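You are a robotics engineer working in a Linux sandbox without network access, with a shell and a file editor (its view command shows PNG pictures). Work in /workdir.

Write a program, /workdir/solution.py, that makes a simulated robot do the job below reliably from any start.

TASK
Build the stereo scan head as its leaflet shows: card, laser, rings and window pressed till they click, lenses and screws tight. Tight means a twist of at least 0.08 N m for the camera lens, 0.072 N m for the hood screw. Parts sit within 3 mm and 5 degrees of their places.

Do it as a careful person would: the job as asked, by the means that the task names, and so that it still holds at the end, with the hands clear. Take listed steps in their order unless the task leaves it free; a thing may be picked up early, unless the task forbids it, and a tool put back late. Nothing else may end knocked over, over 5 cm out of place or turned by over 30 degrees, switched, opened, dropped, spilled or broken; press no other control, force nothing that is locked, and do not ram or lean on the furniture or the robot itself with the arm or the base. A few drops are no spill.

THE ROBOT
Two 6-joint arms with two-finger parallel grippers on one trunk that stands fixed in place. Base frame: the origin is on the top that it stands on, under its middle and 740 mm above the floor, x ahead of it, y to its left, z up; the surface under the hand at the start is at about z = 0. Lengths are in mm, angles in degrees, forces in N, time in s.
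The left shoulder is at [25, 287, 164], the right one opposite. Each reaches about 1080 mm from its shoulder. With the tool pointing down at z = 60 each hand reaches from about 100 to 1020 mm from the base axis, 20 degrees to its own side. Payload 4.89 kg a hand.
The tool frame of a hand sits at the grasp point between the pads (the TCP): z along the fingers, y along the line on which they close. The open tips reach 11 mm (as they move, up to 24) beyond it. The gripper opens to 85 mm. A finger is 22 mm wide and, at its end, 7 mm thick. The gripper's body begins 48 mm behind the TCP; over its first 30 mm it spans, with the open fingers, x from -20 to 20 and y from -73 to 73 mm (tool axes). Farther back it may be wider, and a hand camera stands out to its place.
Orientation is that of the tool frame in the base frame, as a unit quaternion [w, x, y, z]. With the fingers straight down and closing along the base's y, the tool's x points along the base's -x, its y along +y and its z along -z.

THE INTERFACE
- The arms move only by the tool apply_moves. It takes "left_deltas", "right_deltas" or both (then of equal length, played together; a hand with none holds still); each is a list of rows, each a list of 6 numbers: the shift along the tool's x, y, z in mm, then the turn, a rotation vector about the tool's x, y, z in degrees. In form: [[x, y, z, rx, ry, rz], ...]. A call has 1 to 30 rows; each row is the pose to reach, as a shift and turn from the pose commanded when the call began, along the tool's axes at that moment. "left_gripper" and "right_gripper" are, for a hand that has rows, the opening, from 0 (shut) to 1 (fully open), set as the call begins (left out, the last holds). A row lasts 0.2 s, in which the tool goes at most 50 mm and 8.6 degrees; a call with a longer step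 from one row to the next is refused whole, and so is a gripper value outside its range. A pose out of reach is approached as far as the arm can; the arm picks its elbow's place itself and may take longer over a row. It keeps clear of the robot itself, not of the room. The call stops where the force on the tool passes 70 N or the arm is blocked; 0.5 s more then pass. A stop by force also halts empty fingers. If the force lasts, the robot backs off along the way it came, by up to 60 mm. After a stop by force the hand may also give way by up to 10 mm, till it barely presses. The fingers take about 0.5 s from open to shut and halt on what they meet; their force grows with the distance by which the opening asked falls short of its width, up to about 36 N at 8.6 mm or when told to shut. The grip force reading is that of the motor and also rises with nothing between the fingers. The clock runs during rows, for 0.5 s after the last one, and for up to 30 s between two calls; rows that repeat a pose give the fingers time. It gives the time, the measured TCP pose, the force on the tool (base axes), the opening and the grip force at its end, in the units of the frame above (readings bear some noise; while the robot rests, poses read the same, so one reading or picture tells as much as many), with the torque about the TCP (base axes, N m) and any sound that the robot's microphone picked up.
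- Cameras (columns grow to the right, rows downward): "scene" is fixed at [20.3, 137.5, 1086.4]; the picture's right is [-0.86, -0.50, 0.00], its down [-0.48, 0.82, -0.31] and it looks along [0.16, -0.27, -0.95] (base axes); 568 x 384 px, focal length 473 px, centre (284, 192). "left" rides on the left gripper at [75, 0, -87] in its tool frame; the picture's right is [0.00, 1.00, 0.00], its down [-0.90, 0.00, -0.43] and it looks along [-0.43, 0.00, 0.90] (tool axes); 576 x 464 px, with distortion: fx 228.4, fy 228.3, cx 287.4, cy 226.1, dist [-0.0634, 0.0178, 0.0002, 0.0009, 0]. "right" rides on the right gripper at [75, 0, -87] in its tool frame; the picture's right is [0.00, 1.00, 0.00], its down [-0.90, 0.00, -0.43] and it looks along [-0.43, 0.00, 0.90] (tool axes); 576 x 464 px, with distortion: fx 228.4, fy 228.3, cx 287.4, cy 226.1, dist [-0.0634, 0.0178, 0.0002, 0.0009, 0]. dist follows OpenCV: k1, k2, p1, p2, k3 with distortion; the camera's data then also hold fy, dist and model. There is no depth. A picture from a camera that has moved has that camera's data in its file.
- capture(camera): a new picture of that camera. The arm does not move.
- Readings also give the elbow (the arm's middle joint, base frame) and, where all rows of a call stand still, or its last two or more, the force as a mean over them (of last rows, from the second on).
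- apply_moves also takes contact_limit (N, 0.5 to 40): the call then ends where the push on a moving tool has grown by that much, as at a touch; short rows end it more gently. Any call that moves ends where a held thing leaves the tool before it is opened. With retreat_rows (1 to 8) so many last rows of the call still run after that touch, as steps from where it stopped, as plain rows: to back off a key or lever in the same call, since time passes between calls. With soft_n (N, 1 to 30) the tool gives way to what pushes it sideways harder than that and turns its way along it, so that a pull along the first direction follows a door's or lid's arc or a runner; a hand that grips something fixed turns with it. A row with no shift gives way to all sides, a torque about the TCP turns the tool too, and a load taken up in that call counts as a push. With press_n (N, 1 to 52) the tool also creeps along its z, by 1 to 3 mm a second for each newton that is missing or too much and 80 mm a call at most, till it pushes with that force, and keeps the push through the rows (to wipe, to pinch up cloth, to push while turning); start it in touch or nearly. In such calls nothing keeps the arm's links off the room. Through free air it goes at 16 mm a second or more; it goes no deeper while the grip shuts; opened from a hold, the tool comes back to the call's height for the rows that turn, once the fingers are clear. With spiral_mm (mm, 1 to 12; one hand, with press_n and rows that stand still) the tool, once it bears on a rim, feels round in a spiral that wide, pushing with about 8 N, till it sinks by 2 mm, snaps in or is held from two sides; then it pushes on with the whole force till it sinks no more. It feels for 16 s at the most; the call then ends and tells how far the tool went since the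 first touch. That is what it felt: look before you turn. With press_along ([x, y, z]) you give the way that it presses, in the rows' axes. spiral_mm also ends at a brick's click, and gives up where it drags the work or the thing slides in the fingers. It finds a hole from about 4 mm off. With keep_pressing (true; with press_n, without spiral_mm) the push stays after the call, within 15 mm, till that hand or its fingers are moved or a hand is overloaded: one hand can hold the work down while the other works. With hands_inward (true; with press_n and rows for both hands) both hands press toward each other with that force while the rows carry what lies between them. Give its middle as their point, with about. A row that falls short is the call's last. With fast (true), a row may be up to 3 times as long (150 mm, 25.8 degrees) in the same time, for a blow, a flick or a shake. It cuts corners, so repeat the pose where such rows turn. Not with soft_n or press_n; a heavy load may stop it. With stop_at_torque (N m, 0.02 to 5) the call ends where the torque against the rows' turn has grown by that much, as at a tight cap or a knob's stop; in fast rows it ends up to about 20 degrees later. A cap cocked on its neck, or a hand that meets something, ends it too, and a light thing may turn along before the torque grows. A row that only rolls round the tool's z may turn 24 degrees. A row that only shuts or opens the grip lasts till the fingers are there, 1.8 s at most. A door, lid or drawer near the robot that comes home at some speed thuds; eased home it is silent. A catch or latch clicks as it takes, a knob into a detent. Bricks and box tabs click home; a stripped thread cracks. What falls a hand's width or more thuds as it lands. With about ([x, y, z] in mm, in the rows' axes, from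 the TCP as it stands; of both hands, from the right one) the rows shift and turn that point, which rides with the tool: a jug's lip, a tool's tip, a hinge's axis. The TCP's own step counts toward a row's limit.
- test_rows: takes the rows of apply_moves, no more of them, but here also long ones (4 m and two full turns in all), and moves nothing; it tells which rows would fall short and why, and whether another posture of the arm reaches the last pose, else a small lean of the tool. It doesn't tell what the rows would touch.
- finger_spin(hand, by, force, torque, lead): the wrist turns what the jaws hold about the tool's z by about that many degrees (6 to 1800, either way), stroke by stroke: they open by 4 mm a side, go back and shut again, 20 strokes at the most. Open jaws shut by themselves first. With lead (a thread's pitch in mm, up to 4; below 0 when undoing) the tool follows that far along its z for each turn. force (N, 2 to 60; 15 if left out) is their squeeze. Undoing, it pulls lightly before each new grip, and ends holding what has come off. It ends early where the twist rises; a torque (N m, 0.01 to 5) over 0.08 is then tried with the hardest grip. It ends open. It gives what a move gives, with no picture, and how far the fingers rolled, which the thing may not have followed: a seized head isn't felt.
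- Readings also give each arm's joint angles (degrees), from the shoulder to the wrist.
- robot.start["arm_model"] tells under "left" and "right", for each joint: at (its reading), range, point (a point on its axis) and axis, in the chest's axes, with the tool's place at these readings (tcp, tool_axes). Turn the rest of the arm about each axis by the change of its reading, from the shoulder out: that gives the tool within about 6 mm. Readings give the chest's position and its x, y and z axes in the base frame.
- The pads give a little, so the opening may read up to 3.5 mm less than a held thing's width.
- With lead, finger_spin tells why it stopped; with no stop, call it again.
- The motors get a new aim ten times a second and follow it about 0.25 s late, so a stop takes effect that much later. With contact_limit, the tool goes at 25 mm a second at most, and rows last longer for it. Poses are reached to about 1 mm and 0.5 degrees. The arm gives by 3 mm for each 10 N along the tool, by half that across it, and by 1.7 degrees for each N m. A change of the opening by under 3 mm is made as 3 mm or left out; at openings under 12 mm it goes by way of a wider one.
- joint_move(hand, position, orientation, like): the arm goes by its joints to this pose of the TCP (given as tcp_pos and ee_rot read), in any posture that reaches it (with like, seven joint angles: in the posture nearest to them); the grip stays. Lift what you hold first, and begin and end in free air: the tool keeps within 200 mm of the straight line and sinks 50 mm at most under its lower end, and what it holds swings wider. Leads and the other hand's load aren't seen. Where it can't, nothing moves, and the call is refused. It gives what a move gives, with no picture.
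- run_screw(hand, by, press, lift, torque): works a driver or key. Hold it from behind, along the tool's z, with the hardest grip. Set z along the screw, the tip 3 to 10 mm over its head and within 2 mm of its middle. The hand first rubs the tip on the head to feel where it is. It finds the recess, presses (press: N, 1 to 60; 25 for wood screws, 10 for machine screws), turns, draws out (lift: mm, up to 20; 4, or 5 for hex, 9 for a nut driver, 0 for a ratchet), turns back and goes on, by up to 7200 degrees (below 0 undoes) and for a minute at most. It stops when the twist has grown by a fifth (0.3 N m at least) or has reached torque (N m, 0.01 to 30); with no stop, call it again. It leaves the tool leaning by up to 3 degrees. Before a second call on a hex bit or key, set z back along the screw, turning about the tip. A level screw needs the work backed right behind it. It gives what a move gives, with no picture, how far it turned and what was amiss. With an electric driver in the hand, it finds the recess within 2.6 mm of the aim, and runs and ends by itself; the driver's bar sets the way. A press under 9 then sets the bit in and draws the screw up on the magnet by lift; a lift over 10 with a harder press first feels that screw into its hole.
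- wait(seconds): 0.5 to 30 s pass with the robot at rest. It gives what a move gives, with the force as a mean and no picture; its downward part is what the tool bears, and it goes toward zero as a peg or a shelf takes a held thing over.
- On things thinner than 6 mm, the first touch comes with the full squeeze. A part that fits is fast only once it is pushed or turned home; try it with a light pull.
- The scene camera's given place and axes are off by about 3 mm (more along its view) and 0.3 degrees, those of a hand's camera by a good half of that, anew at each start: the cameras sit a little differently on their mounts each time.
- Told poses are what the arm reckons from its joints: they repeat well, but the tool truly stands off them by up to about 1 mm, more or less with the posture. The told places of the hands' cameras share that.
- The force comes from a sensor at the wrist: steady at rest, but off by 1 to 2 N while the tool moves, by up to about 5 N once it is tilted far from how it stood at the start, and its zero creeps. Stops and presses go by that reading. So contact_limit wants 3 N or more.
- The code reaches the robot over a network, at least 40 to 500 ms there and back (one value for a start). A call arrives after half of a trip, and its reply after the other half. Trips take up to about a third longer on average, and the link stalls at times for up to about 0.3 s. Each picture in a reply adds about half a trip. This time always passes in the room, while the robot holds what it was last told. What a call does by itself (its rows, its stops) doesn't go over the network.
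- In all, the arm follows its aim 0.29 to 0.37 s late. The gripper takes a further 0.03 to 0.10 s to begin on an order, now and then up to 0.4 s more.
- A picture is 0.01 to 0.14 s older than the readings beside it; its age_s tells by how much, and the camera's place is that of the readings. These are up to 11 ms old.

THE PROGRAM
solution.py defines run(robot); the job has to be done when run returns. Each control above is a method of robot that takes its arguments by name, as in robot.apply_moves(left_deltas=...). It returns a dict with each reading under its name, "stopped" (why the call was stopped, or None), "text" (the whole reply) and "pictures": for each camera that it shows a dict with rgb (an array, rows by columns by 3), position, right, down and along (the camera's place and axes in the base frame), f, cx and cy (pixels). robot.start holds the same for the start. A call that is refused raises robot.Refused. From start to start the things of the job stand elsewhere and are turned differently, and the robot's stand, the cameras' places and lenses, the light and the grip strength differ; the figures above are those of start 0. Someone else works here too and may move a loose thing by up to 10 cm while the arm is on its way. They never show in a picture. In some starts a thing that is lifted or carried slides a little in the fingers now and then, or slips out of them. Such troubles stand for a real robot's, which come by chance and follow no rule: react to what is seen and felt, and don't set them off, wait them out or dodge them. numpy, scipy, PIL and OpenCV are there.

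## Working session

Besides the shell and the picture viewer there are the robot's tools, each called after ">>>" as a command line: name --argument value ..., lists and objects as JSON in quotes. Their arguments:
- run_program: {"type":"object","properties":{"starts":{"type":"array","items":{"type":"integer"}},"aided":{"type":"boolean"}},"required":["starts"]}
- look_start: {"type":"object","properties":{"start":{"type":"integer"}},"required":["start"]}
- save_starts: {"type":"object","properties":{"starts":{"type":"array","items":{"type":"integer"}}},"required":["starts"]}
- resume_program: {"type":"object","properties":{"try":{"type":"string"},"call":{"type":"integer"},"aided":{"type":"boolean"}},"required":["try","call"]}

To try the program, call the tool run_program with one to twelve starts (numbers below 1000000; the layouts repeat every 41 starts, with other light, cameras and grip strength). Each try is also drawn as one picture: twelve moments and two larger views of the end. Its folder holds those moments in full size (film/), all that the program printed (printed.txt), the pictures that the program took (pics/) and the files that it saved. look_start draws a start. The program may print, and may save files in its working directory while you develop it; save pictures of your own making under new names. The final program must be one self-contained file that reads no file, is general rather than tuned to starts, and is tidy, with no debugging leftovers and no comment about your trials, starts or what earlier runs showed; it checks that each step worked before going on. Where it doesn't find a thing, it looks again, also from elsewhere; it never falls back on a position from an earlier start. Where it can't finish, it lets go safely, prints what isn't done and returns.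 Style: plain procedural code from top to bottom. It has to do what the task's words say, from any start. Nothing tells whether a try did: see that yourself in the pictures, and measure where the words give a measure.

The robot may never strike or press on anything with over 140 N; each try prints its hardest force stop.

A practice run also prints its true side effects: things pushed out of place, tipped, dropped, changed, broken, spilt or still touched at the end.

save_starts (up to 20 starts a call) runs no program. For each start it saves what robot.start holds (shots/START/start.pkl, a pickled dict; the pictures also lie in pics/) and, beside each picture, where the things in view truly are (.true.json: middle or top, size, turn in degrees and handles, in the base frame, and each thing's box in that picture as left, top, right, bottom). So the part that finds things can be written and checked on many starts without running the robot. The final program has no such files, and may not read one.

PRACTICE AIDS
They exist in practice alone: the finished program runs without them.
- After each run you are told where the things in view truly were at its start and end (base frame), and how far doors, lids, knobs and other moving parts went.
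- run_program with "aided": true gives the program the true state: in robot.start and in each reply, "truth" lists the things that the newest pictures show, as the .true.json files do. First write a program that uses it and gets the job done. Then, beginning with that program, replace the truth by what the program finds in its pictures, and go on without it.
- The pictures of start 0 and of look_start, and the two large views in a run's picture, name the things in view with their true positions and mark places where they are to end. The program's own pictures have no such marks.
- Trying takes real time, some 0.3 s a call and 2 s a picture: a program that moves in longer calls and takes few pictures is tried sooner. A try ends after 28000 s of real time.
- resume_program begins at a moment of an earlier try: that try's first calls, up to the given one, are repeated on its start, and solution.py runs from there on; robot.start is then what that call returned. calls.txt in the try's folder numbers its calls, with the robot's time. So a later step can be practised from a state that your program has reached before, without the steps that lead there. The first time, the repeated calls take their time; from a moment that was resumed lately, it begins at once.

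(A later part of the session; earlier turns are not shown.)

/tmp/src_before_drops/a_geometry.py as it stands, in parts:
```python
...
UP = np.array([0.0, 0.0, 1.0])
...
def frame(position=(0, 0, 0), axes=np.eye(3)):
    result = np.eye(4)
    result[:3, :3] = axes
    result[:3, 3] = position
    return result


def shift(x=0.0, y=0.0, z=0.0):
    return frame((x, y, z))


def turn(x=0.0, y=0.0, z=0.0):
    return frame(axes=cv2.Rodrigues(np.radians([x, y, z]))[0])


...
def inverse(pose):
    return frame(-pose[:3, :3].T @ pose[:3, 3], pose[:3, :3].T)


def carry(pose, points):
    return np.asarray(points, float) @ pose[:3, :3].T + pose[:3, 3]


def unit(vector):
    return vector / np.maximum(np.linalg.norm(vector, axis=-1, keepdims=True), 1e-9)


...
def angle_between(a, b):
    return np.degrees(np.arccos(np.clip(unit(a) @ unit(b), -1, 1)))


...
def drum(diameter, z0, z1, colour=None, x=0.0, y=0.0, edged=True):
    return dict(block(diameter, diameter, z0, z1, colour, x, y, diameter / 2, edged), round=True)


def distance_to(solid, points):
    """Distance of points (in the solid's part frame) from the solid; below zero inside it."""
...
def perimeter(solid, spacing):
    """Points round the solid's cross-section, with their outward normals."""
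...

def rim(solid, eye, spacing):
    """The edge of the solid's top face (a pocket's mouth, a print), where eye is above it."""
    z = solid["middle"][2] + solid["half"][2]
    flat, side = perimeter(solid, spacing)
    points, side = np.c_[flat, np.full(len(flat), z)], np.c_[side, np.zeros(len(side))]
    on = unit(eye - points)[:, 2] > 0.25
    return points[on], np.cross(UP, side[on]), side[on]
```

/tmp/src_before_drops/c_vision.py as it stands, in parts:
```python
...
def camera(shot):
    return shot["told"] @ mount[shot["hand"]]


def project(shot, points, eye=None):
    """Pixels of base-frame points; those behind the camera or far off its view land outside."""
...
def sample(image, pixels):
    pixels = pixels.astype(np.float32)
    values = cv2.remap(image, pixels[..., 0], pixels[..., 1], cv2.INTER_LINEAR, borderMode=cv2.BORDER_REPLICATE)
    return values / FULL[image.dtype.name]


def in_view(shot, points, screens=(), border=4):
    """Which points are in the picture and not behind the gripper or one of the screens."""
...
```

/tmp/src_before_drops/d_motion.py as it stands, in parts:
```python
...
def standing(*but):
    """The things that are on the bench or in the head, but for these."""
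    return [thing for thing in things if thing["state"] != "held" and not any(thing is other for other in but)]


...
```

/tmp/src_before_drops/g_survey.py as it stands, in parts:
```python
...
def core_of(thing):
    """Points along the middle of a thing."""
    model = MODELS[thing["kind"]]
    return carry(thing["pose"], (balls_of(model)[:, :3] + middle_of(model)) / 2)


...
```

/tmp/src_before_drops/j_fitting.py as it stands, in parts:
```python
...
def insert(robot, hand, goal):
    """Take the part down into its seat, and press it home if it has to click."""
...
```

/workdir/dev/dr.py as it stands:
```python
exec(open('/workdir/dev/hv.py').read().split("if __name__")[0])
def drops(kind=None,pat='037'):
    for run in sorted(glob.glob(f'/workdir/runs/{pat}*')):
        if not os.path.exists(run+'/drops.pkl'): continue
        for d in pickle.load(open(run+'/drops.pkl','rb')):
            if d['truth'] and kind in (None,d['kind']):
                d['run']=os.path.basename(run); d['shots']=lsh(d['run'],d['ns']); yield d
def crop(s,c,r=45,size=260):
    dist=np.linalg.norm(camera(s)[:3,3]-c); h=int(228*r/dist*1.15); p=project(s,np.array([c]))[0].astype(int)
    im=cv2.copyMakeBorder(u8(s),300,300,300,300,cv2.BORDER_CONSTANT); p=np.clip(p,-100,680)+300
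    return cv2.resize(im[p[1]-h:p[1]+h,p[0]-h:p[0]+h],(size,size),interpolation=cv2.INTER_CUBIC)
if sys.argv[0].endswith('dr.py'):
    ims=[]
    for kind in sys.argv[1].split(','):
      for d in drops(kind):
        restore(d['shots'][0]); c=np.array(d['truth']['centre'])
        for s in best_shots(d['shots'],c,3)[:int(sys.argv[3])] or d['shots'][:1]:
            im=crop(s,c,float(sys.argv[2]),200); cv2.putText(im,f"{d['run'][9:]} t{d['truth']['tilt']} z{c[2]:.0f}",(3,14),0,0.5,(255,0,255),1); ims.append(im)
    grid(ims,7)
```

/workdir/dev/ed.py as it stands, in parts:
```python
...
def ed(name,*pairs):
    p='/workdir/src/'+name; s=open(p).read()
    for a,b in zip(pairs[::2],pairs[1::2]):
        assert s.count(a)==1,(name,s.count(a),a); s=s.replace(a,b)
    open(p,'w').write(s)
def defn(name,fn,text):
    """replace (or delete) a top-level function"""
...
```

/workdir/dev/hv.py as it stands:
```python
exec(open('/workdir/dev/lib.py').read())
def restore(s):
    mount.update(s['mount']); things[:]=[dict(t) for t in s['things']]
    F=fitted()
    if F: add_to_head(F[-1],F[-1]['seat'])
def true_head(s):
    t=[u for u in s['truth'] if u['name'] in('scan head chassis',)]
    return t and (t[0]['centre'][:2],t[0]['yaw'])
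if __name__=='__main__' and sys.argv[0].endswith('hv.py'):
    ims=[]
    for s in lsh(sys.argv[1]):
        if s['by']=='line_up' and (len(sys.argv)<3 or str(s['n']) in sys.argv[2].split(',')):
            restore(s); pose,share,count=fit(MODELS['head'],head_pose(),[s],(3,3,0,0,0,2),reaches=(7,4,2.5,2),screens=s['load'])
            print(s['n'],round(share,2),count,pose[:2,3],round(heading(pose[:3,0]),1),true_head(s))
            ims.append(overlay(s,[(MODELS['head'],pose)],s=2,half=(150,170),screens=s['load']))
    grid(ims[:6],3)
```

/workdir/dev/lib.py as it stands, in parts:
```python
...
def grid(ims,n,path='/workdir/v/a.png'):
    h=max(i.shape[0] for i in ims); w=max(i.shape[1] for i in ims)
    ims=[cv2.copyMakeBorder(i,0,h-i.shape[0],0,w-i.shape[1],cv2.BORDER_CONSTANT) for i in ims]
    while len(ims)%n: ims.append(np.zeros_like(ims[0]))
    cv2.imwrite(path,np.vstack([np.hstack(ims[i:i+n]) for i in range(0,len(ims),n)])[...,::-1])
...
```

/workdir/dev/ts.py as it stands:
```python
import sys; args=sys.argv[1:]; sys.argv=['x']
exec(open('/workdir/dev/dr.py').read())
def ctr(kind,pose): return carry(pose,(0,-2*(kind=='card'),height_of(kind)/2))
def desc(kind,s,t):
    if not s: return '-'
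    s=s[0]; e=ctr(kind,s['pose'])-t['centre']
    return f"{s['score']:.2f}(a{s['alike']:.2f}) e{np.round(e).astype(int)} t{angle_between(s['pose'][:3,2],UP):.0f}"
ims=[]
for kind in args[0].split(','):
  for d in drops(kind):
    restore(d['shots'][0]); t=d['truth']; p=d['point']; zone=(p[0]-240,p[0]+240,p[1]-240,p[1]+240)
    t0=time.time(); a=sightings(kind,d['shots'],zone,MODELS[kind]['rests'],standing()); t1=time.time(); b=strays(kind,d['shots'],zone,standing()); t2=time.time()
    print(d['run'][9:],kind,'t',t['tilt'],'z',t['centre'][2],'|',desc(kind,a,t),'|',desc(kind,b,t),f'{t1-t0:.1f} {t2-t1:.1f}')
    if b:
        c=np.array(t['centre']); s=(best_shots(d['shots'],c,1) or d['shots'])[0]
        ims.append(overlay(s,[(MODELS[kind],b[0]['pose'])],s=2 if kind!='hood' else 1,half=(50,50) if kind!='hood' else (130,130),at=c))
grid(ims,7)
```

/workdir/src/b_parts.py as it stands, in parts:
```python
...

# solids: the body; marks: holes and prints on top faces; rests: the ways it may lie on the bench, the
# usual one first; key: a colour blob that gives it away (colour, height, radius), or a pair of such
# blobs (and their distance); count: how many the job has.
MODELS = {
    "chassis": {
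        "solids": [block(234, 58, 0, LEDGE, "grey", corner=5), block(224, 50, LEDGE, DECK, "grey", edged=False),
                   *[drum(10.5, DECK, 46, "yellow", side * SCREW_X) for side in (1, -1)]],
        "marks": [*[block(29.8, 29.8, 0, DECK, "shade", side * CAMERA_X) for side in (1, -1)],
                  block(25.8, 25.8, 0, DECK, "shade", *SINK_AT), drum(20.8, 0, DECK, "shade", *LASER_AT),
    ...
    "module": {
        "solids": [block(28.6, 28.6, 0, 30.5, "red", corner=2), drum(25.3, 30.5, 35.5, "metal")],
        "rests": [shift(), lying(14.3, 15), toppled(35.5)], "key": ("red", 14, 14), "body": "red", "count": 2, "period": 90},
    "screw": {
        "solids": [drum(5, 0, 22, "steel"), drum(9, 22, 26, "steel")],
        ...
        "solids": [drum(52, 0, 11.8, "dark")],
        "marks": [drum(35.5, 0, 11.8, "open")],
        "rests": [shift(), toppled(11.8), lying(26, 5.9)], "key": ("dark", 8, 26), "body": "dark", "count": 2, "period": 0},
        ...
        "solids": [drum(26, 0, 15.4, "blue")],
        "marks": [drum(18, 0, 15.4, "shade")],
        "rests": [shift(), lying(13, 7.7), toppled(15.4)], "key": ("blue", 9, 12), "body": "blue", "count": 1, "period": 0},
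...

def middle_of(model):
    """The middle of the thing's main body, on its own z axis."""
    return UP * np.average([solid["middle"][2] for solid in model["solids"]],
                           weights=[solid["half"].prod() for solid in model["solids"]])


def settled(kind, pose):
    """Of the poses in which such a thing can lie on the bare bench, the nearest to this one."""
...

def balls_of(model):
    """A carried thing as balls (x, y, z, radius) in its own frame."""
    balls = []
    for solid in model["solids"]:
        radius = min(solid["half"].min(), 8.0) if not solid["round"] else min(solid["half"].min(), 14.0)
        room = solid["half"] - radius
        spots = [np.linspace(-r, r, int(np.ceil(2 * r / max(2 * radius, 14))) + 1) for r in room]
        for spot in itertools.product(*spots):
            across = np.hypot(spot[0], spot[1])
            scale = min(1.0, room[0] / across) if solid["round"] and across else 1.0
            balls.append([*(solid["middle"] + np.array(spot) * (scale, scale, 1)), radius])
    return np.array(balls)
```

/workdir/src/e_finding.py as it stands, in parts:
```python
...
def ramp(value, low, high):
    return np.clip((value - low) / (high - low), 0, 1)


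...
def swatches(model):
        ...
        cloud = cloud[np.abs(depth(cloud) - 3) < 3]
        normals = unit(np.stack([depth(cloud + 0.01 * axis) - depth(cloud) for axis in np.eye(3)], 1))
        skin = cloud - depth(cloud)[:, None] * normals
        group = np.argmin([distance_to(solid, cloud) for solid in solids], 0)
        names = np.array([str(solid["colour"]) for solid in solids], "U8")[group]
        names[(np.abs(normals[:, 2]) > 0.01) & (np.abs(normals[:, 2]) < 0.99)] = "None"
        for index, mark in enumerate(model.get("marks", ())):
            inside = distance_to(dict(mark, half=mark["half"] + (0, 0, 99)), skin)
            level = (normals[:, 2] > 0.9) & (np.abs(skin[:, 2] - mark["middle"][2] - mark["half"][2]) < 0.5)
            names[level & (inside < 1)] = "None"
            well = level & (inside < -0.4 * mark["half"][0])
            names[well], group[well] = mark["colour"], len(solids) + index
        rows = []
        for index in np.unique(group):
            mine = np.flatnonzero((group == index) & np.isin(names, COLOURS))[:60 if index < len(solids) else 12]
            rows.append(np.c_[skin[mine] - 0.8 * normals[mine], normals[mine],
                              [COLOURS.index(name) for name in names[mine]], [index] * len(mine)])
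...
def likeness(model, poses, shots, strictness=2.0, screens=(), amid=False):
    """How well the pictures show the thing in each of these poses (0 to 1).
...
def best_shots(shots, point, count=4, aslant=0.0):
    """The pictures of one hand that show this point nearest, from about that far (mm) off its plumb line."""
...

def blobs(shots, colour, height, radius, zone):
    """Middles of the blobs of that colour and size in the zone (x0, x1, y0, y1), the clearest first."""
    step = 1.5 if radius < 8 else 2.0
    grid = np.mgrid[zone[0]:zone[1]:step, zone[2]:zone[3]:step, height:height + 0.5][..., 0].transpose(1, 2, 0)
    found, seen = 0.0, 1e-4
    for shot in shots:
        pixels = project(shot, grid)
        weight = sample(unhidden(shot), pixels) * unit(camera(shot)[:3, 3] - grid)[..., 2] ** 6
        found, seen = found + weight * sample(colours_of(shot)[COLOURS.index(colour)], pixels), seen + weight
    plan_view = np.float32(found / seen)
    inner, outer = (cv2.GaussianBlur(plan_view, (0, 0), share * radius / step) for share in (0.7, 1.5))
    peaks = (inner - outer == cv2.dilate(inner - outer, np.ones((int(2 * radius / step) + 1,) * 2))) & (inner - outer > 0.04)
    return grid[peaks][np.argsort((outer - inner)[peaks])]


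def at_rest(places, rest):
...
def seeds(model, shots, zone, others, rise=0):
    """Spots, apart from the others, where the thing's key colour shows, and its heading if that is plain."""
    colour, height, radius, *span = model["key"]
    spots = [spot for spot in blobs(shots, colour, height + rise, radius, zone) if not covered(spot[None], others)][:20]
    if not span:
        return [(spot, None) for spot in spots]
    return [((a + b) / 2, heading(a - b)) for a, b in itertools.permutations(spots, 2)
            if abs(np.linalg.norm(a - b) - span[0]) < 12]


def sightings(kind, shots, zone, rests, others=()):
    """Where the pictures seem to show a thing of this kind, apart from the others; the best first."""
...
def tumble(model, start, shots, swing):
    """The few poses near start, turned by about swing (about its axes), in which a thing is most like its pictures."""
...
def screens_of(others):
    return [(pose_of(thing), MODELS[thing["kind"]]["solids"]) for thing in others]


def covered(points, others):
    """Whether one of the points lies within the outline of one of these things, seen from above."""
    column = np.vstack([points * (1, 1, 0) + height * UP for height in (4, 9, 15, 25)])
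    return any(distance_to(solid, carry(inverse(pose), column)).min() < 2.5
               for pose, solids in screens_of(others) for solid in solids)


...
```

View /workdir/v/a.png

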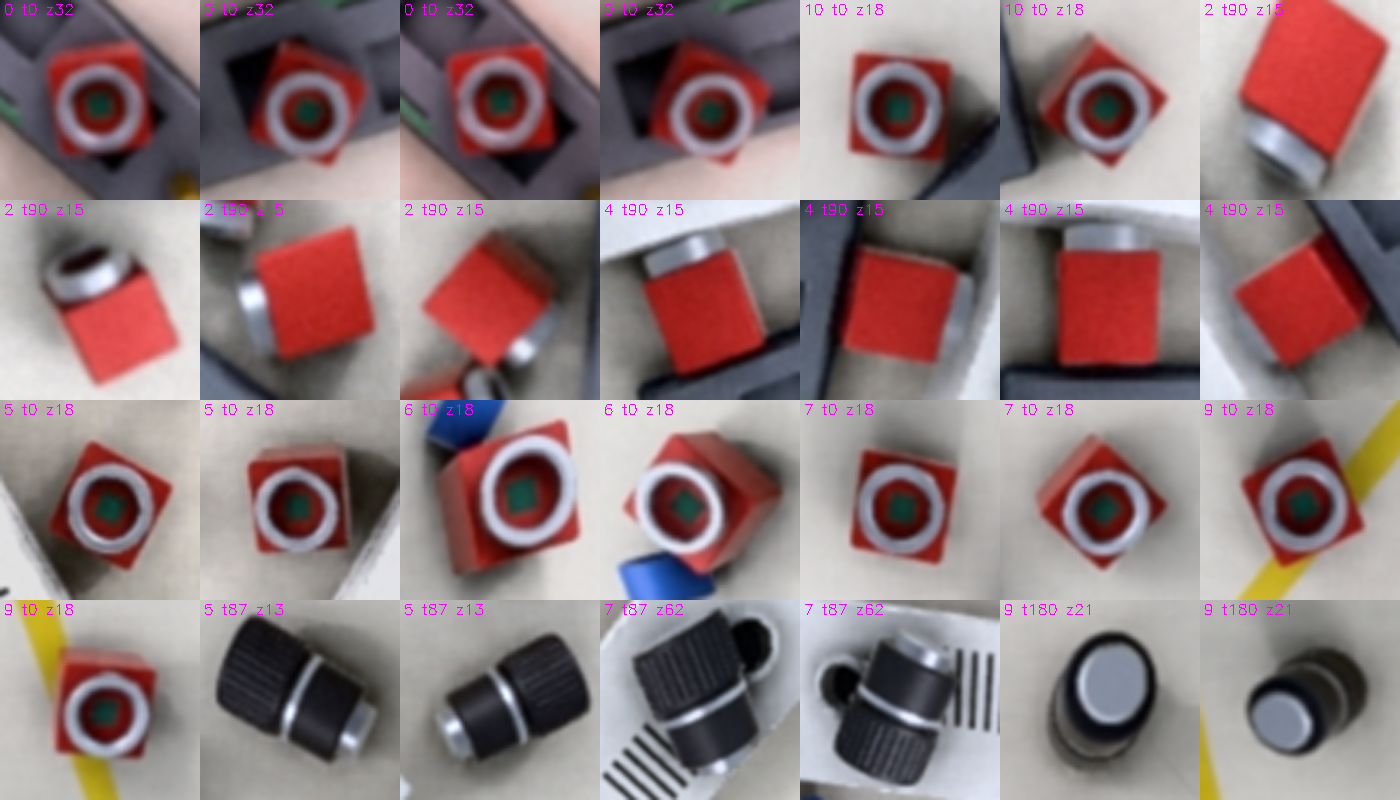

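```bash
cd /workdir; cat > /tmp/e1.py <<'E'
import sys; sys.path.insert(0,'/workdir/dev')
from ed import *
ed('b_parts.py',
'''drum(25.3, 30.5, 35.5, "metal")],
''','''drum(25.3, 30.5, 35.5, "metal")],
        "marks": [drum(17.6, 0, 35.5, "shade")],
''',
'''def middle_of(model):''','''def circle(radius, z):
    angles = np.linspace(0, 2 * np.pi, 60)
    return np.c_[radius * np.cos(angles), radius * np.sin(angles), np.full(60, z)]


# Where the shape alone does not tell a thing's way up: lines on it along which its tone varies (fins, lamps,
# glass in its frame), each with the normal of its face, and by how much the tone may vary on a plain face.
PATTERNS = {"sink": ([*[(np.linspace((-9, y, 34), (9, y, 34), 40), UP) for y in (-5, 5)],
                      *[(np.linspace((-9, 12.5 * side, z), (9, 12.5 * side, z), 40), (0, side, 0))
                        for side in (1, -1) for z in (20, 27)]], 0.07),
            "ring": ([(circle(22, 11.8), UP)], 0.25),
            "window": ([(np.vstack([circle(4, 15.4), circle(11, 15.4)]), UP)], 0.22)}


def middle_of(model):''',
'''def balls_of(model):''','''def off_rest(thing):
    """By how much a thing is tilted (degrees) and raised (mm) from the nearest way of lying on the bench."""
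    level, middle = settled(thing["kind"], thing["pose"]), middle_of(MODELS[thing["kind"]])
    return np.array([angle_between(level[2, :3], thing["pose"][2, :3]), carry(thing["pose"] - level, middle)[2]])


def balls_of(model):''')
defn('e_finding.py','ribbing','''
def mottling(kind, pose, shots):
    """By how much the pictures vary more than a plain face would, where the thing should be patterned."""
    (lines, plain), total = PATTERNS[kind], 0.0
    for shot, (line, normal) in itertools.product(shots, lines):
        points = carry(pose, line)
        facing = unit(camera(shot)[:3, 3] - points.mean(0)) @ pose[:3, :3] @ normal
        tones = sample(shot["layers"], project(shot, points[None]))[0, :, :3].mean(1)
        total += ramp(facing, 0.25, 0.6) * in_view(shot, points).all() * (tones.std() / (tones.mean() + 0.05) - plain)
    return total


def right_way_up(kind, pose, shots):
    """Of the poses that give a thing this outline, the one that its pattern bears out."""
    middle = middle_of(MODELS[kind])
    twins = [pose @ shift(*middle) @ turn(x=flip) @ turn(z=spin) @ shift(*-middle)
             for flip in (0, 180) for spin in ((0, 90) if kind == "sink" else (0,))]
    return max(twins, key=lambda twin: mottling(kind, twin, shots)) if kind in PATTERNS else pose
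''')
defn('e_finding.py','judge','''
def judge(model, pose, shots, screens=(), reaches=(6, 4, 2.5, 2), tipping=0, amid=False):
    """Refine a thing's pose by its edges, and score how well it fits (0 to 1). With tipping it may rise and tilt."""
    centre = carry(pose, middle_of(model))
    turning = model.get("period") != 0 or abs(pose[2, 2]) < 0.99
    slack = (3, 3, 3 * tipping, 6 * tipping, 6 * tipping, 6 * turning)
    refined, share, _ = fit(model, pose, shots, slack, shift(*centre), reaches, screens)
    alike = likeness(model, [refined], shots, screens=screens, amid=amid)[0]
    weight = model.get("by edges", 0.5)
    return {"pose": refined, "alike": alike, "share": share, "score": alike ** (1 - weight) * share ** weight}
''')
defn('e_finding.py','strays','''
def play_under(thing, others):
    """How far a thing is from touching the bench or one of the others; below zero where it would be in them."""
    balls = balls_of(MODELS[thing["kind"]])
    points = carry(thing["pose"], balls[:, :3])
    free = [distance_to(solid, carry(inverse(pose), points)) for pose, solids in screens_of(others) for solid in solids]
    return (np.min([points[:, 2], *free], 0) - balls[:, 3]).min()


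def strays(kind, shots, zone, others):
    """Sightings of a thing in any attitude: it may be leaning on the others or lying on top of them."""
    model, found, screens = MODELS[kind], [], screens_of(others)
    alike = [other for other in others if MODELS[other["kind"]]["key"][0] == model["key"][0]]
    for spot, bearing in [seed for rise in (8, 40) for seed in seeds(model, shots, zone, alike, rise)[:5]]:
        views = best_shots(shots, spot)
        attitudes = [(rest, 180 * (np.abs(rest[2, :3]) > 0.9)) for rest in model["rests"] if bearing is None]
        attitudes.append((turn(z=bearing or 0), 180 if bearing is None else (25, 7, 3)))
        for attitude, swing in attitudes if len(views) > 1 else ():
            for pose in tumble(model, frame(spot, attitude[:3, :3]) @ shift(*-middle_of(model)), views, swing):
                sighting = dict(judge(model, pose, views, screens, tipping=1, amid=True), kind=kind, state="loose")
                tilt, rise = off_rest(sighting)
                if tilt < 6 and rise < 5:
                    sighting.update(judge(model, settled(kind, sighting["pose"]), views, screens, amid=True))
                else:
                    sighting["score"] *= 0.9 + 0.05 * ramp(tilt, 10, 4)
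                gap = play_under(sighting, others)
                found.append(dict(sighting, score=sighting["score"] * ramp(gap, -9, -3) * ramp(gap, 50, 3), stray=True))
    return sorted(found, key=lambda sighting: -sighting["score"])
''')
E
python3 /tmp/e1.py; python3 - <<'E'
s=open('/workdir/dev/ts.py').read()
s=s.replace("""    s=s[0]; e=ctr""","""    s=min(s[:40],key=lambda x:-x['score']+(np.linalg.norm(ctr(kind,x['pose'])-t['centre'])>30)); top=s0=None
    if kind in PATTERNS:
        v=best_shots(d['shots'],np.array(t['centre'])); m=middle_of(MODELS[kind]); s['pose']=right_way_up(kind,s['pose'],v)
        top=[round(mottling(kind,s['pose']@shift(*m)@turn(x=f)@turn(z=q)@shift(*-m),v),2) for f in (0,180) for q in ((0,90) if kind=='sink' else (0,))]
    e=ctr""").replace("""UP):.0f}\"""","""UP):.0f} {top or ''}\"""").replace("""f'{t1-t0:.1f} {t2-t1:.1f}')""","""'other',[round(max([x['score'] for x in L if np.linalg.norm(ctr(kind,x['pose'])-t['centre'])>30],default=0),2) for L in (a,b)])""")
open('/workdir/dev/ts.py','w').write(s)
E
(python3 dev/ts.py sink,module,card > /tmp/o1 &  python3 dev/ts.py ring,window,laser > /tmp/o2; wait); cat /tmp/o1 /tmp/o2 | sed 's/np.float64//g; s/np.float32//g'
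```

```text
0 sink t 90 z 13.0 | 0.82(a0.83) e[1 0 0] t90 [(0.12), (0.0), (0.02), (0.07)] | 0.85(a0.91) e[1 0 0] t90 [(0.13), (0.0), (0.02), (0.07)] other [0, (0.42)]
10 sink t 0 z 17.0 | 0.78(a0.83) e[0 0 0] t0 [(0.41), (0.32), (-0.0), (-0.0)] | 0.79(a0.85) e[0 0 0] t0 [(0.41), (0.31), (-0.0), (-0.01)] other [(0.3), (0.48)]
13 sink t 90 z 13.0 | 0.82(a0.81) e[ 0 -1  0] t90 [(0.78), (0.0), (0.46), (0.0)] | 0.88(a0.93) e[ 0 -1  0] t90 [(0.78), (0.0), (0.46), (0.0)] other [0, (0.5)]
2 sink t 90 z 13.0 | 0.77(a0.89) e[0 0 0] t90 [(0.86), (0.19), (0.25), (0.0)] | 0.78(a0.92) e[0 0 0] t90 [(0.86), (0.19), (0.25), (0.0)] other [(0.27), (0.49)]
4 sink t 0 z 31.0 | - | 0.82(a0.85) e[ 1 -2  3] t1 [(0.59), (-0.14), (0.0), (0.0)] other [0, (0.35)]
5 sink t 0 z 17.0 | 0.84(a0.85) e[0 1 0] t0 [(0.71), (0.05), (0.0), (0.0)] | 0.85(a0.90) e[0 1 0] t0 [(0.71), (0.08), (0.0), (0.0)] other [0, (0.45)]
7 sink t 0 z 17.0 | 0.85(a0.89) e[ 0 -1  0] t0 [(0.87), (0.17), (0.0), (0.0)] | 0.87(a0.90) e[ 0 -1  0] t0 [(0.86), (0.07), (0.0), (0.0)] other [0, (0.49)]
9 sink t 90 z 13.0 | 0.68(a0.64) e[0 0 0] t90 [(0.56), (-0.02), (0.14), (-0.01)] | 0.60(a0.89) e[ 1 -2 16] t94 [(0.74), (0.04), (0.04), (0.01)] other [(0.16), (0.37)]
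0 module t 0 z 32.0 | - | 0.78(a0.86) e[-1 -1  1] t1  other [0, (0.3)]
0 module t 0 z 32.0 | 0.63(a0.74) e[-88  57 -18] t90  | 0.74(a0.75) e[-1 -1  1] t0  other [(0.63), (0.62)]
10 module t 0 z 18.0 | 0.78(a0.84) e[ 0 -1  0] t0  | 0.83(a0.95) e[ 0 -1  0] t0  other [(0.77), (0.79)]
2 module t 90 z 15.0 | 0.66(a0.86) e[-6 -3 -1] t90  | 0.66(a0.87) e[-6 -3 -1] t90  other [0, (0.2)]
2 module t 90 z 15.0 | 0.64(a0.80) e[-1 -1 -1] t90  | 0.64(a0.67) e[-4  2  3] t180  other [(0.71), (0.62)]
4 module t 90 z 15.0 | 0.58(a0.49) e[-4 -1  3] t180  | 0.86(a0.93) e[ 0 -1  5] t91  other [0, (0.33)]
4 module t 90 z 15.0 | 0.57(a0.62) e[-1 -4 -1] t90  | 0.67(a0.85) e[-1 -4 -1] t90  other [(0.7), (0.72)]
5 module t 0 z 18.0 | 0.83(a0.82) e[-1  1  0] t0  | 0.89(a0.94) e[-1  1  0] t0  other [0, (0.21)]
6 module t 0 z 18.0 | - | 0.34(a0.91) e[181 112  35] t97  other [0, (0.34)]
7 module t 0 z 18.0 | 0.89(a0.91) e[-1 -1  0] t0  | 0.90(a0.92) e[-1 -1  0] t0  other [0, (0.36)]
9 module t 0 z 18.0 | 0.88(a0.91) e[ 0 -1  0] t0  | 0.91(a0.96) e[ 0 -1  0] t0  other [(0.15), (0.23)]
0 card t 90 z 3.0 | 0.80(a0.86) e[1 0 0] t90  | 0.82(a0.91) e[1 0 0] t90  other [(0.17), (0.37)]
10 card t 90 z 7.0 | 0.64(a0.69) e[ 1 -2 -4] t90  | 0.50(a0.82) e[0 0 0] t88  other [0, (0.36)]
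2 card t 90 z 19.0 | - | 0.79(a0.84) e[0 0 1] t87  other [0, (0.22)]
5 card t 90 z 3.0 | 0.74(a0.71) e[-1  1  0] t90  | 0.81(a0.85) e[-1  1  0] t90  other [0, (0.26)]
6 card t 90 z 19.0 | - | 0.77(a0.88) e[0 1 2] t89  other [0, (0.3)]
7 card t 90 z 3.0 | 0.72(a0.84) e[ 0 -1  0] t90  | 0.72(a0.85) e[ 0 -1  0] t90  other [(0.18), (0.28)]
9 card t 90 z 10.0 | 0.54(a0.60) e[ 2 -1 -7] t90  | 0.58(a0.60) e[ 1  0 -1] t91  other [(0.1), (0.25)]
0 ring t 90 z 26.0 | 0.90(a0.85) e[1 0 0] t90 [(0.0), (-0.03)] | 0.95(a0.95) e[1 0 0] t90 [(0.0), (-0.03)] other [(0.49), (0.68)]
0 ring t 180 z 6.0 | 0.48(a0.42) e[ 1 -1  0] t180 [(0.0), (-0.23)] | 0.60(a0.79) e[ 5 -1  7] t176 [(0.0), (-0.15)] other [(0.39), (0.47)]
10 ring t 0 z 6.0 | 0.79(a0.72) e[-1 -1  0] t0 [(0.77), (0.0)] | 0.86(a0.86) e[-1 -1  0] t0 [(0.79), (0.0)] other [(0.65), (0.46)]
10 ring t 22 z 15.0 | 0.37(a0.48) e[ 7  5 -9] t0 [(0.66), (0.0)] | 0.45(a0.90) e[10  3  5] t50 [(0.46), (0.0)] other [(0.93), (0.48)]
13 ring t 0 z 6.0 | 0.54(a0.62) e[182 -78  20] t90 [(0.0), (0.0)] | 0.43(a0.85) e[-160   51   38] t97 [(0.28), (0.0)] other [(0.54), (0.43)]
2 ring t 0 z 6.0 | 0.45(a0.78) e[254 146   0] t180 [(0.0), (0.0)] | 0.68(a0.85) e[17 -7 19] t7 [(0.14), (0.0)] other [(0.45), (0.59)]
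2 ring t 0 z 6.0 | 0.86(a0.82) e[-1  0  0] t0 [(0.79), (0.0)] | 0.88(a0.85) e[-1  0  0] t0 [(0.8), (0.0)] other [(0.65), (0.51)]
4 ring t 0 z 6.0 | 0.67(a0.68) e[1 0 0] t0 [(1.05), (0.0)] | 0.72(a0.78) e[1 0 0] t0 [(1.05), (0.0)] other [(0.52), (0.47)]
4 ring t 0 z 6.0 | 0.78(a0.85) e[1 0 0] t0 [(1.0), (0.0)] | 0.94(a0.90) e[1 0 0] t0 [(0.97), (0.0)] other [(0.74), (0.5)]
5 ring t 0 z 6.0 | 0.86(a0.95) e[0 1 0] t0 [(1.08), (0.0)] | 0.61(a0.85) e[-30 176  32] t96 [(0.66), (0.0)] other [(0.55), (0.61)]
6 ring t 180 z 6.0 | 0.95(a0.92) e[0 1 0] t180 [(0.0), (-0.2)] | 0.97(a0.95) e[0 1 0] t180 [(0.0), (-0.2)] other [(0.39), (0.48)]
6 ring t 132 z 23.0 | 0.52(a0.67) e[-5  0  3] t90 [(0.08), (0.0)] | 0.70(a0.91) e[-4  0  4] t125 [(0.0), (-0.36)] other [(0.93), (0.98)]
7 ring t 0 z 6.0 | 0.76(a0.79) e[ 143 -143   20] t90 [(0.0), (0.0)] | 0.50(a0.84) e[-102  223   20] t90 [(0.0), (0.0)] other [(0.76), (0.5)]
7 ring t 2 z 7.0 | 0.72(a0.73) e[ 0  0 -1] t0 [(0.45), (0.0)] | 0.81(a0.90) e[ 0  0 -1] t0 [(0.44), (0.0)] other [(0.62), (0.35)]
9 ring t 0 z 6.0 | 0.90(a0.81) e[1 0 0] t0 [(0.97), (0.0)] | 0.95(a0.91) e[1 0 0] t0 [(0.93), (0.0)] other [(0.66), (0.6)]
9 ring t 0 z 6.0 | 0.93(a0.91) e[ 1 -1  0] t0 [(0.35), (0.0)] | 0.95(a0.93) e[ 1 -1  0] t0 [(0.35), (0.0)] other [(0.39), (0.35)]
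0 window t 0 z 8.0 | 0.96(a0.97) e[1 0 0] t0 [(0.75), (0.0)] | 0.97(a0.97) e[1 0 0] t0 [(0.75), (0.0)] other [(0.25), (0.52)]
10 window t 90 z 14.0 | 0.76(a0.84) e[ 1  1 -1] t90 [(0.0), (0.0)] | 0.28(a0.60) e[-159  228   -2] t56 [(0.0), (0.0)] other [(0.33), (0.28)]
13 window t 180 z 8.0 | 0.80(a0.80) e[ 1 -1  0] t0 [(0.2), (0.0)] | 0.89(a0.99) e[ 1 -1  2] t8 [(0.27), (0.0)] other [(0.22), (0.26)]
2 window t 0 z 8.0 | 0.90(a0.90) e[-1  0  0] t0 [(0.46), (0.0)] | 0.93(a0.95) e[-1  0  0] t0 [(0.46), (0.0)] other [(0.05), (0.15)]
4 window t 0 z 8.0 | 0.83(a0.81) e[ 1 -1  0] t0 [(0.72), (0.0)] | 0.90(a0.96) e[ 1 -1  0] t0 [(0.73), (0.0)] other [(0.2), (0.49)]
5 window t 90 z 14.0 | 0.74(a0.86) e[-1  1 -1] t90 [(0.0), (0.0)] | 0.81(a0.98) e[ 0  1 -1] t83 [(0.0), (0.0)] other [(0.18), (0.15)]
6 window t 90 z 13.0 | 0.88(a0.90) e[1 1 0] t90 [(0.0), (0.0)] | 0.92(a0.97) e[0 2 0] t90 [(0.0), (0.0)] other [(0.25), (0.11)]
7 window t 161 z 11.0 | - | 0.89(a0.98) e[-2 -1  2] t90 [(0.07), (0.0)] other [0, (0.62)]
9 window t 90 z 14.0 | 0.86(a0.91) e[ 1  0 -1] t90 [(0.0), (0.0)] | 0.87(a0.95) e[ 1  0 -1] t90 [(0.0), (0.0)] other [(0.17), (0.23)]
0 laser t 83 z 12.0 | 0.67(a0.75) e[-1 -3 -2] t90  | 0.71(a0.93) e[-2  0  3] t75  other [(0.28), (0.42)]
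10 laser t 139 z 20.0 | 0.32(a0.39) e[  0  -7 -10] t90  | 0.62(a0.68) e[ 0 -1 -1] t139  other [0, (0.2)]
2 laser t 90 z 10.0 | 0.81(a0.87) e[-2 -1  0] t90  | - other [(0.22), 0]
6 laser t 90 z 10.0 | 0.90(a0.90) e[0 0 0] t90  | 0.90(a0.91) e[0 0 0] t90  other [(0.24), (0.35)]
```

```bash
cd /workdir; cat > /tmp/t.py <<'E'
import sys; sys.argv=['x']
exec(open('/workdir/dev/dr.py').read())
ims=[]
for kind,run,x in (('module','6',142),('ring','13',454),('ring','2',102),('ring','7',430),('ring','0',332),('card','10',375)):
  for d in drops(kind):
    if d['run'][9:]!=run or d['truth']['centre'][0]!=x: continue
    restore(d['shots'][0]); t=d['truth']; p=d['point']; zone=(p[0]-240,p[0]+240,p[1]-240,p[1]+240); m=MODELS[kind]; c=np.array(t['centre'])
    print(kind,c,[(o['kind'],core_of(o).mean(0).round()) for o in standing() if np.linalg.norm(core_of(o).mean(0)-c)<70])
    print([(s-c).round()[:2] for s in blobs(d['shots'],*m['key'],zone) if np.linalg.norm(s-c)<50], len(best_shots(d['shots'],c)))
    for s in d['shots'][:2]: ims.append(crop(s,c,70,260))
grid(ims,6)
E
python3 /tmp/t.py
```

```text
module [142. -71.  18.] [('module', array([141., -72.,  21.]))]
[array([4., 3.])] 2
ring [454.  68.   6.] [('ring', array([445., 118.,   6.]))]
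[array([-7., 31.])] 3
ring [102. 196.   6.] [('ring', array([102., 196.,   6.]))]
[array([ 4., -0.])] 2
ring [430.  69.   6.] [('ring', array([429.,  69.,   6.]))]
[array([-1., -4.])] 3
ring [332.  97.   6.] []
[array([ 4., -8.])] 3
card [ 375. -253.    7.] []
[array([-4., -4.])] 3
```

View /workdir/v/a.png

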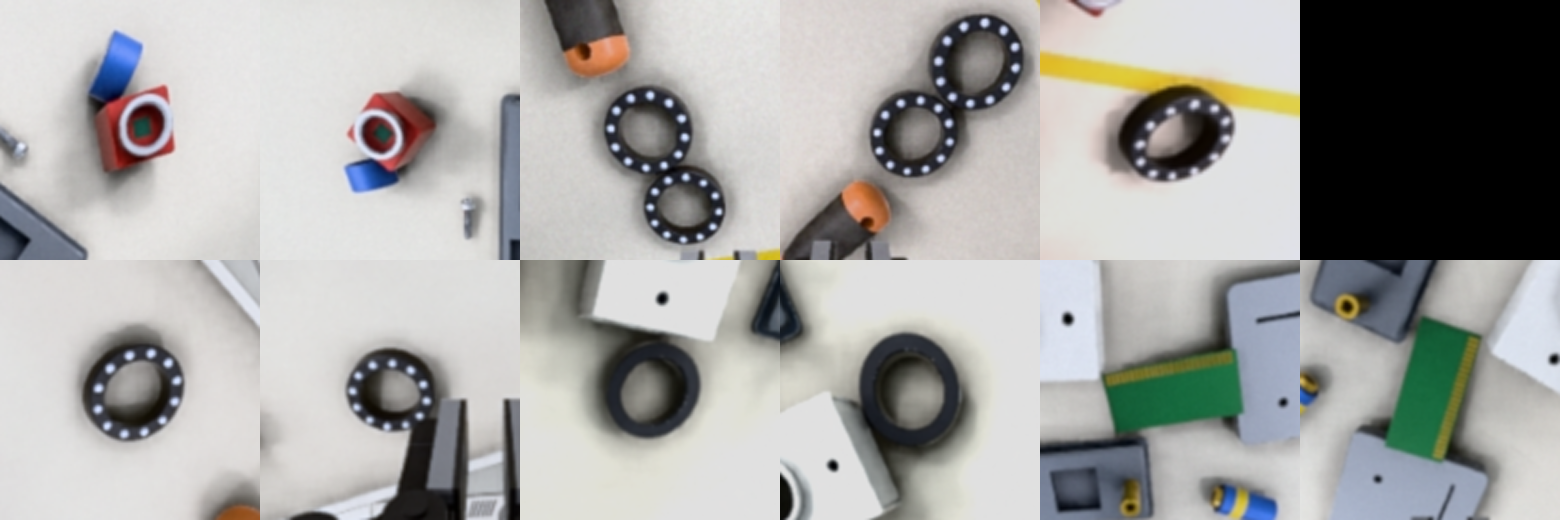

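```bash
cd /workdir; cat > /tmp/e1.py <<'E'
import sys; sys.path.insert(0,'/workdir/dev')
from ed import *
defn('a_geometry.py','rim','''
def rim(solid, eye, spacing):
    """The edge of the solid's top face (a pocket's mouth, a print), where it faces the eye."""
    z = solid["middle"][2] + solid["half"][2]
    flat, side = perimeter(solid, spacing)
    points, side = np.c_[flat, np.full(len(flat), z)], np.c_[side, np.zeros(len(side))]
    on = unit(eye - points)[:, 2] * np.sign(solid["half"][2]) > 0.25
    return points[on], np.cross(UP, side[on]), side[on]
''')
ed('b_parts.py','"marks": [drum(35.5, 0, 11.8, "open")],','"marks": [drum(35.5, 0, 11.8, "open"), drum(35.5, 11.8, 0, "open")],',
'"marks": [drum(18, 0, 15.4, "shade")],','"marks": [drum(18, 0, 15.4, "shade"), drum(21, 15.4, 0, "shade")],',
'''# solids: the body; marks: holes and prints on top faces; rests: the ways it may lie on the bench, the
# usual one first; key: a colour blob that gives it away (colour, height, radius), or a pair of such
# blobs (and their distance); count: how many the job has.''','''# solids: the body; marks: holes and prints on top faces or, upended, on undersides; rests: the ways it may
# lie on the bench, the usual one first; key: a colour blob that gives it away (colour, height, radius), or a
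# pair of such blobs (and their distance); count: how many the job has.''',
'''    angles = np.linspace(0, 2 * np.pi, 60)
    return np.c_[radius * np.cos(angles), radius * np.sin(angles), np.full(60, z)]''','''    angles = np.linspace(0, 2 * np.pi, 30)
    return np.c_[radius * np.cos(angles), radius * np.sin(angles), np.full(30, z)]''',
'(9, y, 34), 40)','(9, y, 34), 11)','(9, 12.5 * side, z), 40)','(9, 12.5 * side, z), 11)',
'np.vstack([circle(4, 15.4), circle(11, 15.4)])','circle(np.tile([4, 10.3], 15), 15.4)')
ed('e_finding.py',
'level = (normals[:, 2] > 0.9) & (','level = (normals[:, 2] * np.sign(mark["half"][2]) > 0.9) & (',
'(tones.std() / (tones.mean() + 0.05) - plain)','(np.abs(np.diff(tones)).mean() / (tones.mean() + 0.05) - plain)',
'''def blobs(shots, colour, height, radius, zone):
    """Middles of the blobs of that colour and size in the zone (x0, x1, y0, y1), the clearest first."""''',
'''def blobs(shots, colour, height, radius, zone, others):
    """Middles of the blobs of that colour and size in the zone (x0, x1, y0, y1), beside the others; the clearest first."""''',
'''    plan_view = np.float32(found / seen)
''','''    plan_view = np.float32(found / seen)
    for other in others:
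        balls = balls_of(MODELS[other["kind"]])
        for (x, y, _), size in zip(carry(other["pose"], balls[:, :3]) - grid[0, 0], balls[:, 3]):
            cv2.circle(plan_view, (round(y / step), round(x / step)), round((size + 2) / step), 0, -1)
''',
'''    spots = [spot for spot in blobs(shots, colour, height + rise, radius, zone) if not covered(spot[None], others)][:20]''',
'''    spots = [spot for spot in blobs(shots, colour, height + rise, radius, zone, others) if not covered(spot[None], others)][:20]''',
'''[seed for rise in (8, 40) for seed in seeds(model, shots, zone, alike, rise)[:5]]:''','''spots:''',
'''    for spot, bearing in spots:''','''    spots = []
    for rise, masked in ((5, others), (15, alike), (40, alike)):
        spots += [(spot, bearing) for spot, bearing in seeds(model, shots, zone, masked, rise)[:4]
                  if bearing is not None or all(np.linalg.norm((spot - tried) * (1, 1, 0.3)) > 6 for tried, _ in spots)]
    for spot, bearing in spots:''',
'''    spots = []
    for rise''','''    spots = []
    for rise''')
E
python3 /tmp/e1.py; cat > /tmp/t.py <<'E'
import sys; sys.argv=['x']
exec(open('/workdir/dev/dr.py').read())
for kind in ('window','sink','ring'):
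  PATTERNS[kind]=(PATTERNS[kind][0],0)
  for d in drops(kind):
    restore(d['shots'][0]); t=d['truth']; c=np.array(t['centre']); m=MODELS[kind]; zone=(c[0]-35,c[0]+35,c[1]-35,c[1]+35)
    a=sightings(kind,d['shots'],zone,m['rests'],standing())
    if not a: continue
    mid=middle_of(m); out=[]; v=best_shots(d['shots'],c); P=right_way_up(kind,a[0]['pose'],v)
    tw=[P@shift(*mid)@turn(x=f)@turn(z=q)@shift(*-mid) for f in (0,180) for q in ((0,90) if kind=='sink' else (0,))]
    print(d['run'][9:],kind,t['tilt'],[(round(x['score'],2),round(angle_between(x['pose'][:3,2],UP))) for x in a[:3]],np.array([[mottling(kind,T,[s]) for s in v] for T in tw]).round(2).tolist())
E
python3 /tmp/t.py | sed 's/np.float64//g; s/np.float32//g'
```

```text
0 window 0 [((0.95), 0), ((0.74), 180), ((0.54), 90)] [[0.95, 0.87, 0.92], [0.0, 0.0, 0.0]]
10 window 90 [((0.76), 90), ((0.49), 0), ((0.44), 180)] [[0.0], [0.0]]
13 window 180 [((0.78), 180), ((0.73), 0), ((0.56), 90)] [[0.35, 0.28, 0.34], [0.0, 0.0, 0.0]]
2 window 0 [((0.9), 0), ((0.68), 180), ((0.53), 90)] [[0.95, 0.83], [0.0, 0.0]]
4 window 0 [((0.83), 0), ((0.71), 180), ((0.51), 90)] [[0.89, 0.89, 0.86], [0.0, 0.0, 0.0]]
5 window 90 [((0.75), 90), ((0.71), 90), ((0.48), 180)] [[0.0, 0.0, 0.0], [0.0, 0.0, 0.0]]
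6 window 90 [((0.88), 90), ((0.86), 90), ((0.44), 0)] [[0.0, 0.0, 0.0], [0.0, 0.0, 0.0]]
7 window 161 [((0.7), 90), ((0.69), 180), ((0.66), 90)] [[0.23, 0.26], [0.0, 0.0]]
9 window 90 [((0.85), 90), ((0.85), 90), ((0.51), 0)] [[0.0, 0.0, 0.0], [0.0, 0.0, 0.0]]
0 sink 90 [((0.81), 90), ((0.81), 90), ((0.79), 90)] [[0.5, 0.11, 0.34], [0.0, 0.0, 0.0], [0.5, 0.2, 0.19], [0.0, 0.04, 0.04]]
10 sink 0 [((0.78), 0), ((0.78), 180), ((0.77), 0)] [[0.78, 0.41, 0.47], [0.16, 0.04, 0.13], [0.0, 0.03, 0.06], [0.0, 0.0, 0.0]]
13 sink 90 [((0.82), 90), ((0.81), 90), ((0.79), 90)] [[0.89, 0.97, 0.56], [0.0, 0.0, 0.0], [0.41, 0.52, 0.34], [0.0, 0.0, 0.0]]
2 sink 90 [((0.77), 90), ((0.75), 90), ((0.7), 90)] [[1.26, 1.0, 0.87], [0.0, 0.04, 0.09], [0.64, 0.41, 0.34], [0.0, 0.0, 0.0]]
5 sink 0 [((0.83), 0), ((0.83), 0), ((0.81), 180)] [[0.82, 0.86, 0.65], [0.06, 0.06, 0.16], [0.0, 0.0, 0.0], [0.0, 0.0, 0.0]]
7 sink 0 [((0.86), 0), ((0.84), 0), ((0.84), 0)] [[1.14, 0.84, 0.89], [0.12, 0.11, 0.09], [0.0, 0.0, 0.0], [0.0, 0.0, 0.0]]
9 sink 90 [((0.68), 90), ((0.66), 90), ((0.65), 90)] [[0.89, 0.49, 0.3], [0.0, 0.01, 0.01], [0.58, 0.32, 0.0], [0.0, 0.01, 0.0]]
0 ring 90 [((0.32), 90), ((0.31), 90), ((0.3), 0)] [[0.0, 0.0, 0.0], [0.0, 0.0, 0.0]]
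0 ring 180 [((0.23), 180), ((0.23), 90), ((0.23), 0)] [[0.1, 0.1, 0.11], [0.0, 0.0, 0.0]]
10 ring 0 [((0.72), 0), ((0.71), 180), ((0.44), 90)] [[0.94, 0.97, 0.73], [0.0, 0.0, 0.0]]
10 ring 22 [((0.35), 90), ((0.28), 90), ((0.27), 90)] [[0.0, 0.0, 0.0], [0.0, 0.0, 0.0]]
13 ring 0 [((0.69), 180), ((0.67), 0), ((0.44), 90)] [[1.04, 1.01, 0.99], [0.0, 0.0, 0.0]]
2 ring 0 [((0.43), 90), ((0.42), 90), ((0.41), 90)] [[0.0, 0.0], [0.0, 0.0]]
2 ring 0 [((0.76), 0), ((0.76), 180), ((0.48), 90)] [[0.99, 0.95, 0.78], [0.0, 0.0, 0.0]]
4 ring 0 [((0.3), 0), ((0.24), 180), ((0.21), 90)] [[0.18, 0.16, 0.15], [0.0, 0.0, 0.0]]
4 ring 0 [((0.8), 180), ((0.78), 0), ((0.46), 90)] [[1.03, 0.94, 0.96], [0.0, 0.0, 0.0]]
5 ring 0 [((0.85), 0), ((0.81), 180), ((0.4), 90)] [[1.04, 1.09, 0.99], [0.0, 0.0, 0.0]]
6 ring 180 [((0.85), 180), ((0.81), 0), ((0.47), 90)] [[0.0, 0.02, 0.0], [0.0, 0.0, 0.0]]
6 ring 132 [((0.32), 90), ((0.31), 90), ((0.26), 90)] [[0.0, 0.0, 0.03], [0.0, 0.0, 0.0]]
7 ring 2 [((0.66), 180), ((0.66), 0), ((0.49), 90)] [[0.85, 0.77], [0.0, 0.0]]
9 ring 0 [((0.83), 0), ((0.79), 180), ((0.44), 90)] [[0.96, 0.96, 1.0], [0.0, 0.0, 0.0]]
9 ring 0 [((0.78), 0), ((0.78), 180), ((0.41), 90)] [[0.0, 1.01], [0.0, 0.0]]
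```

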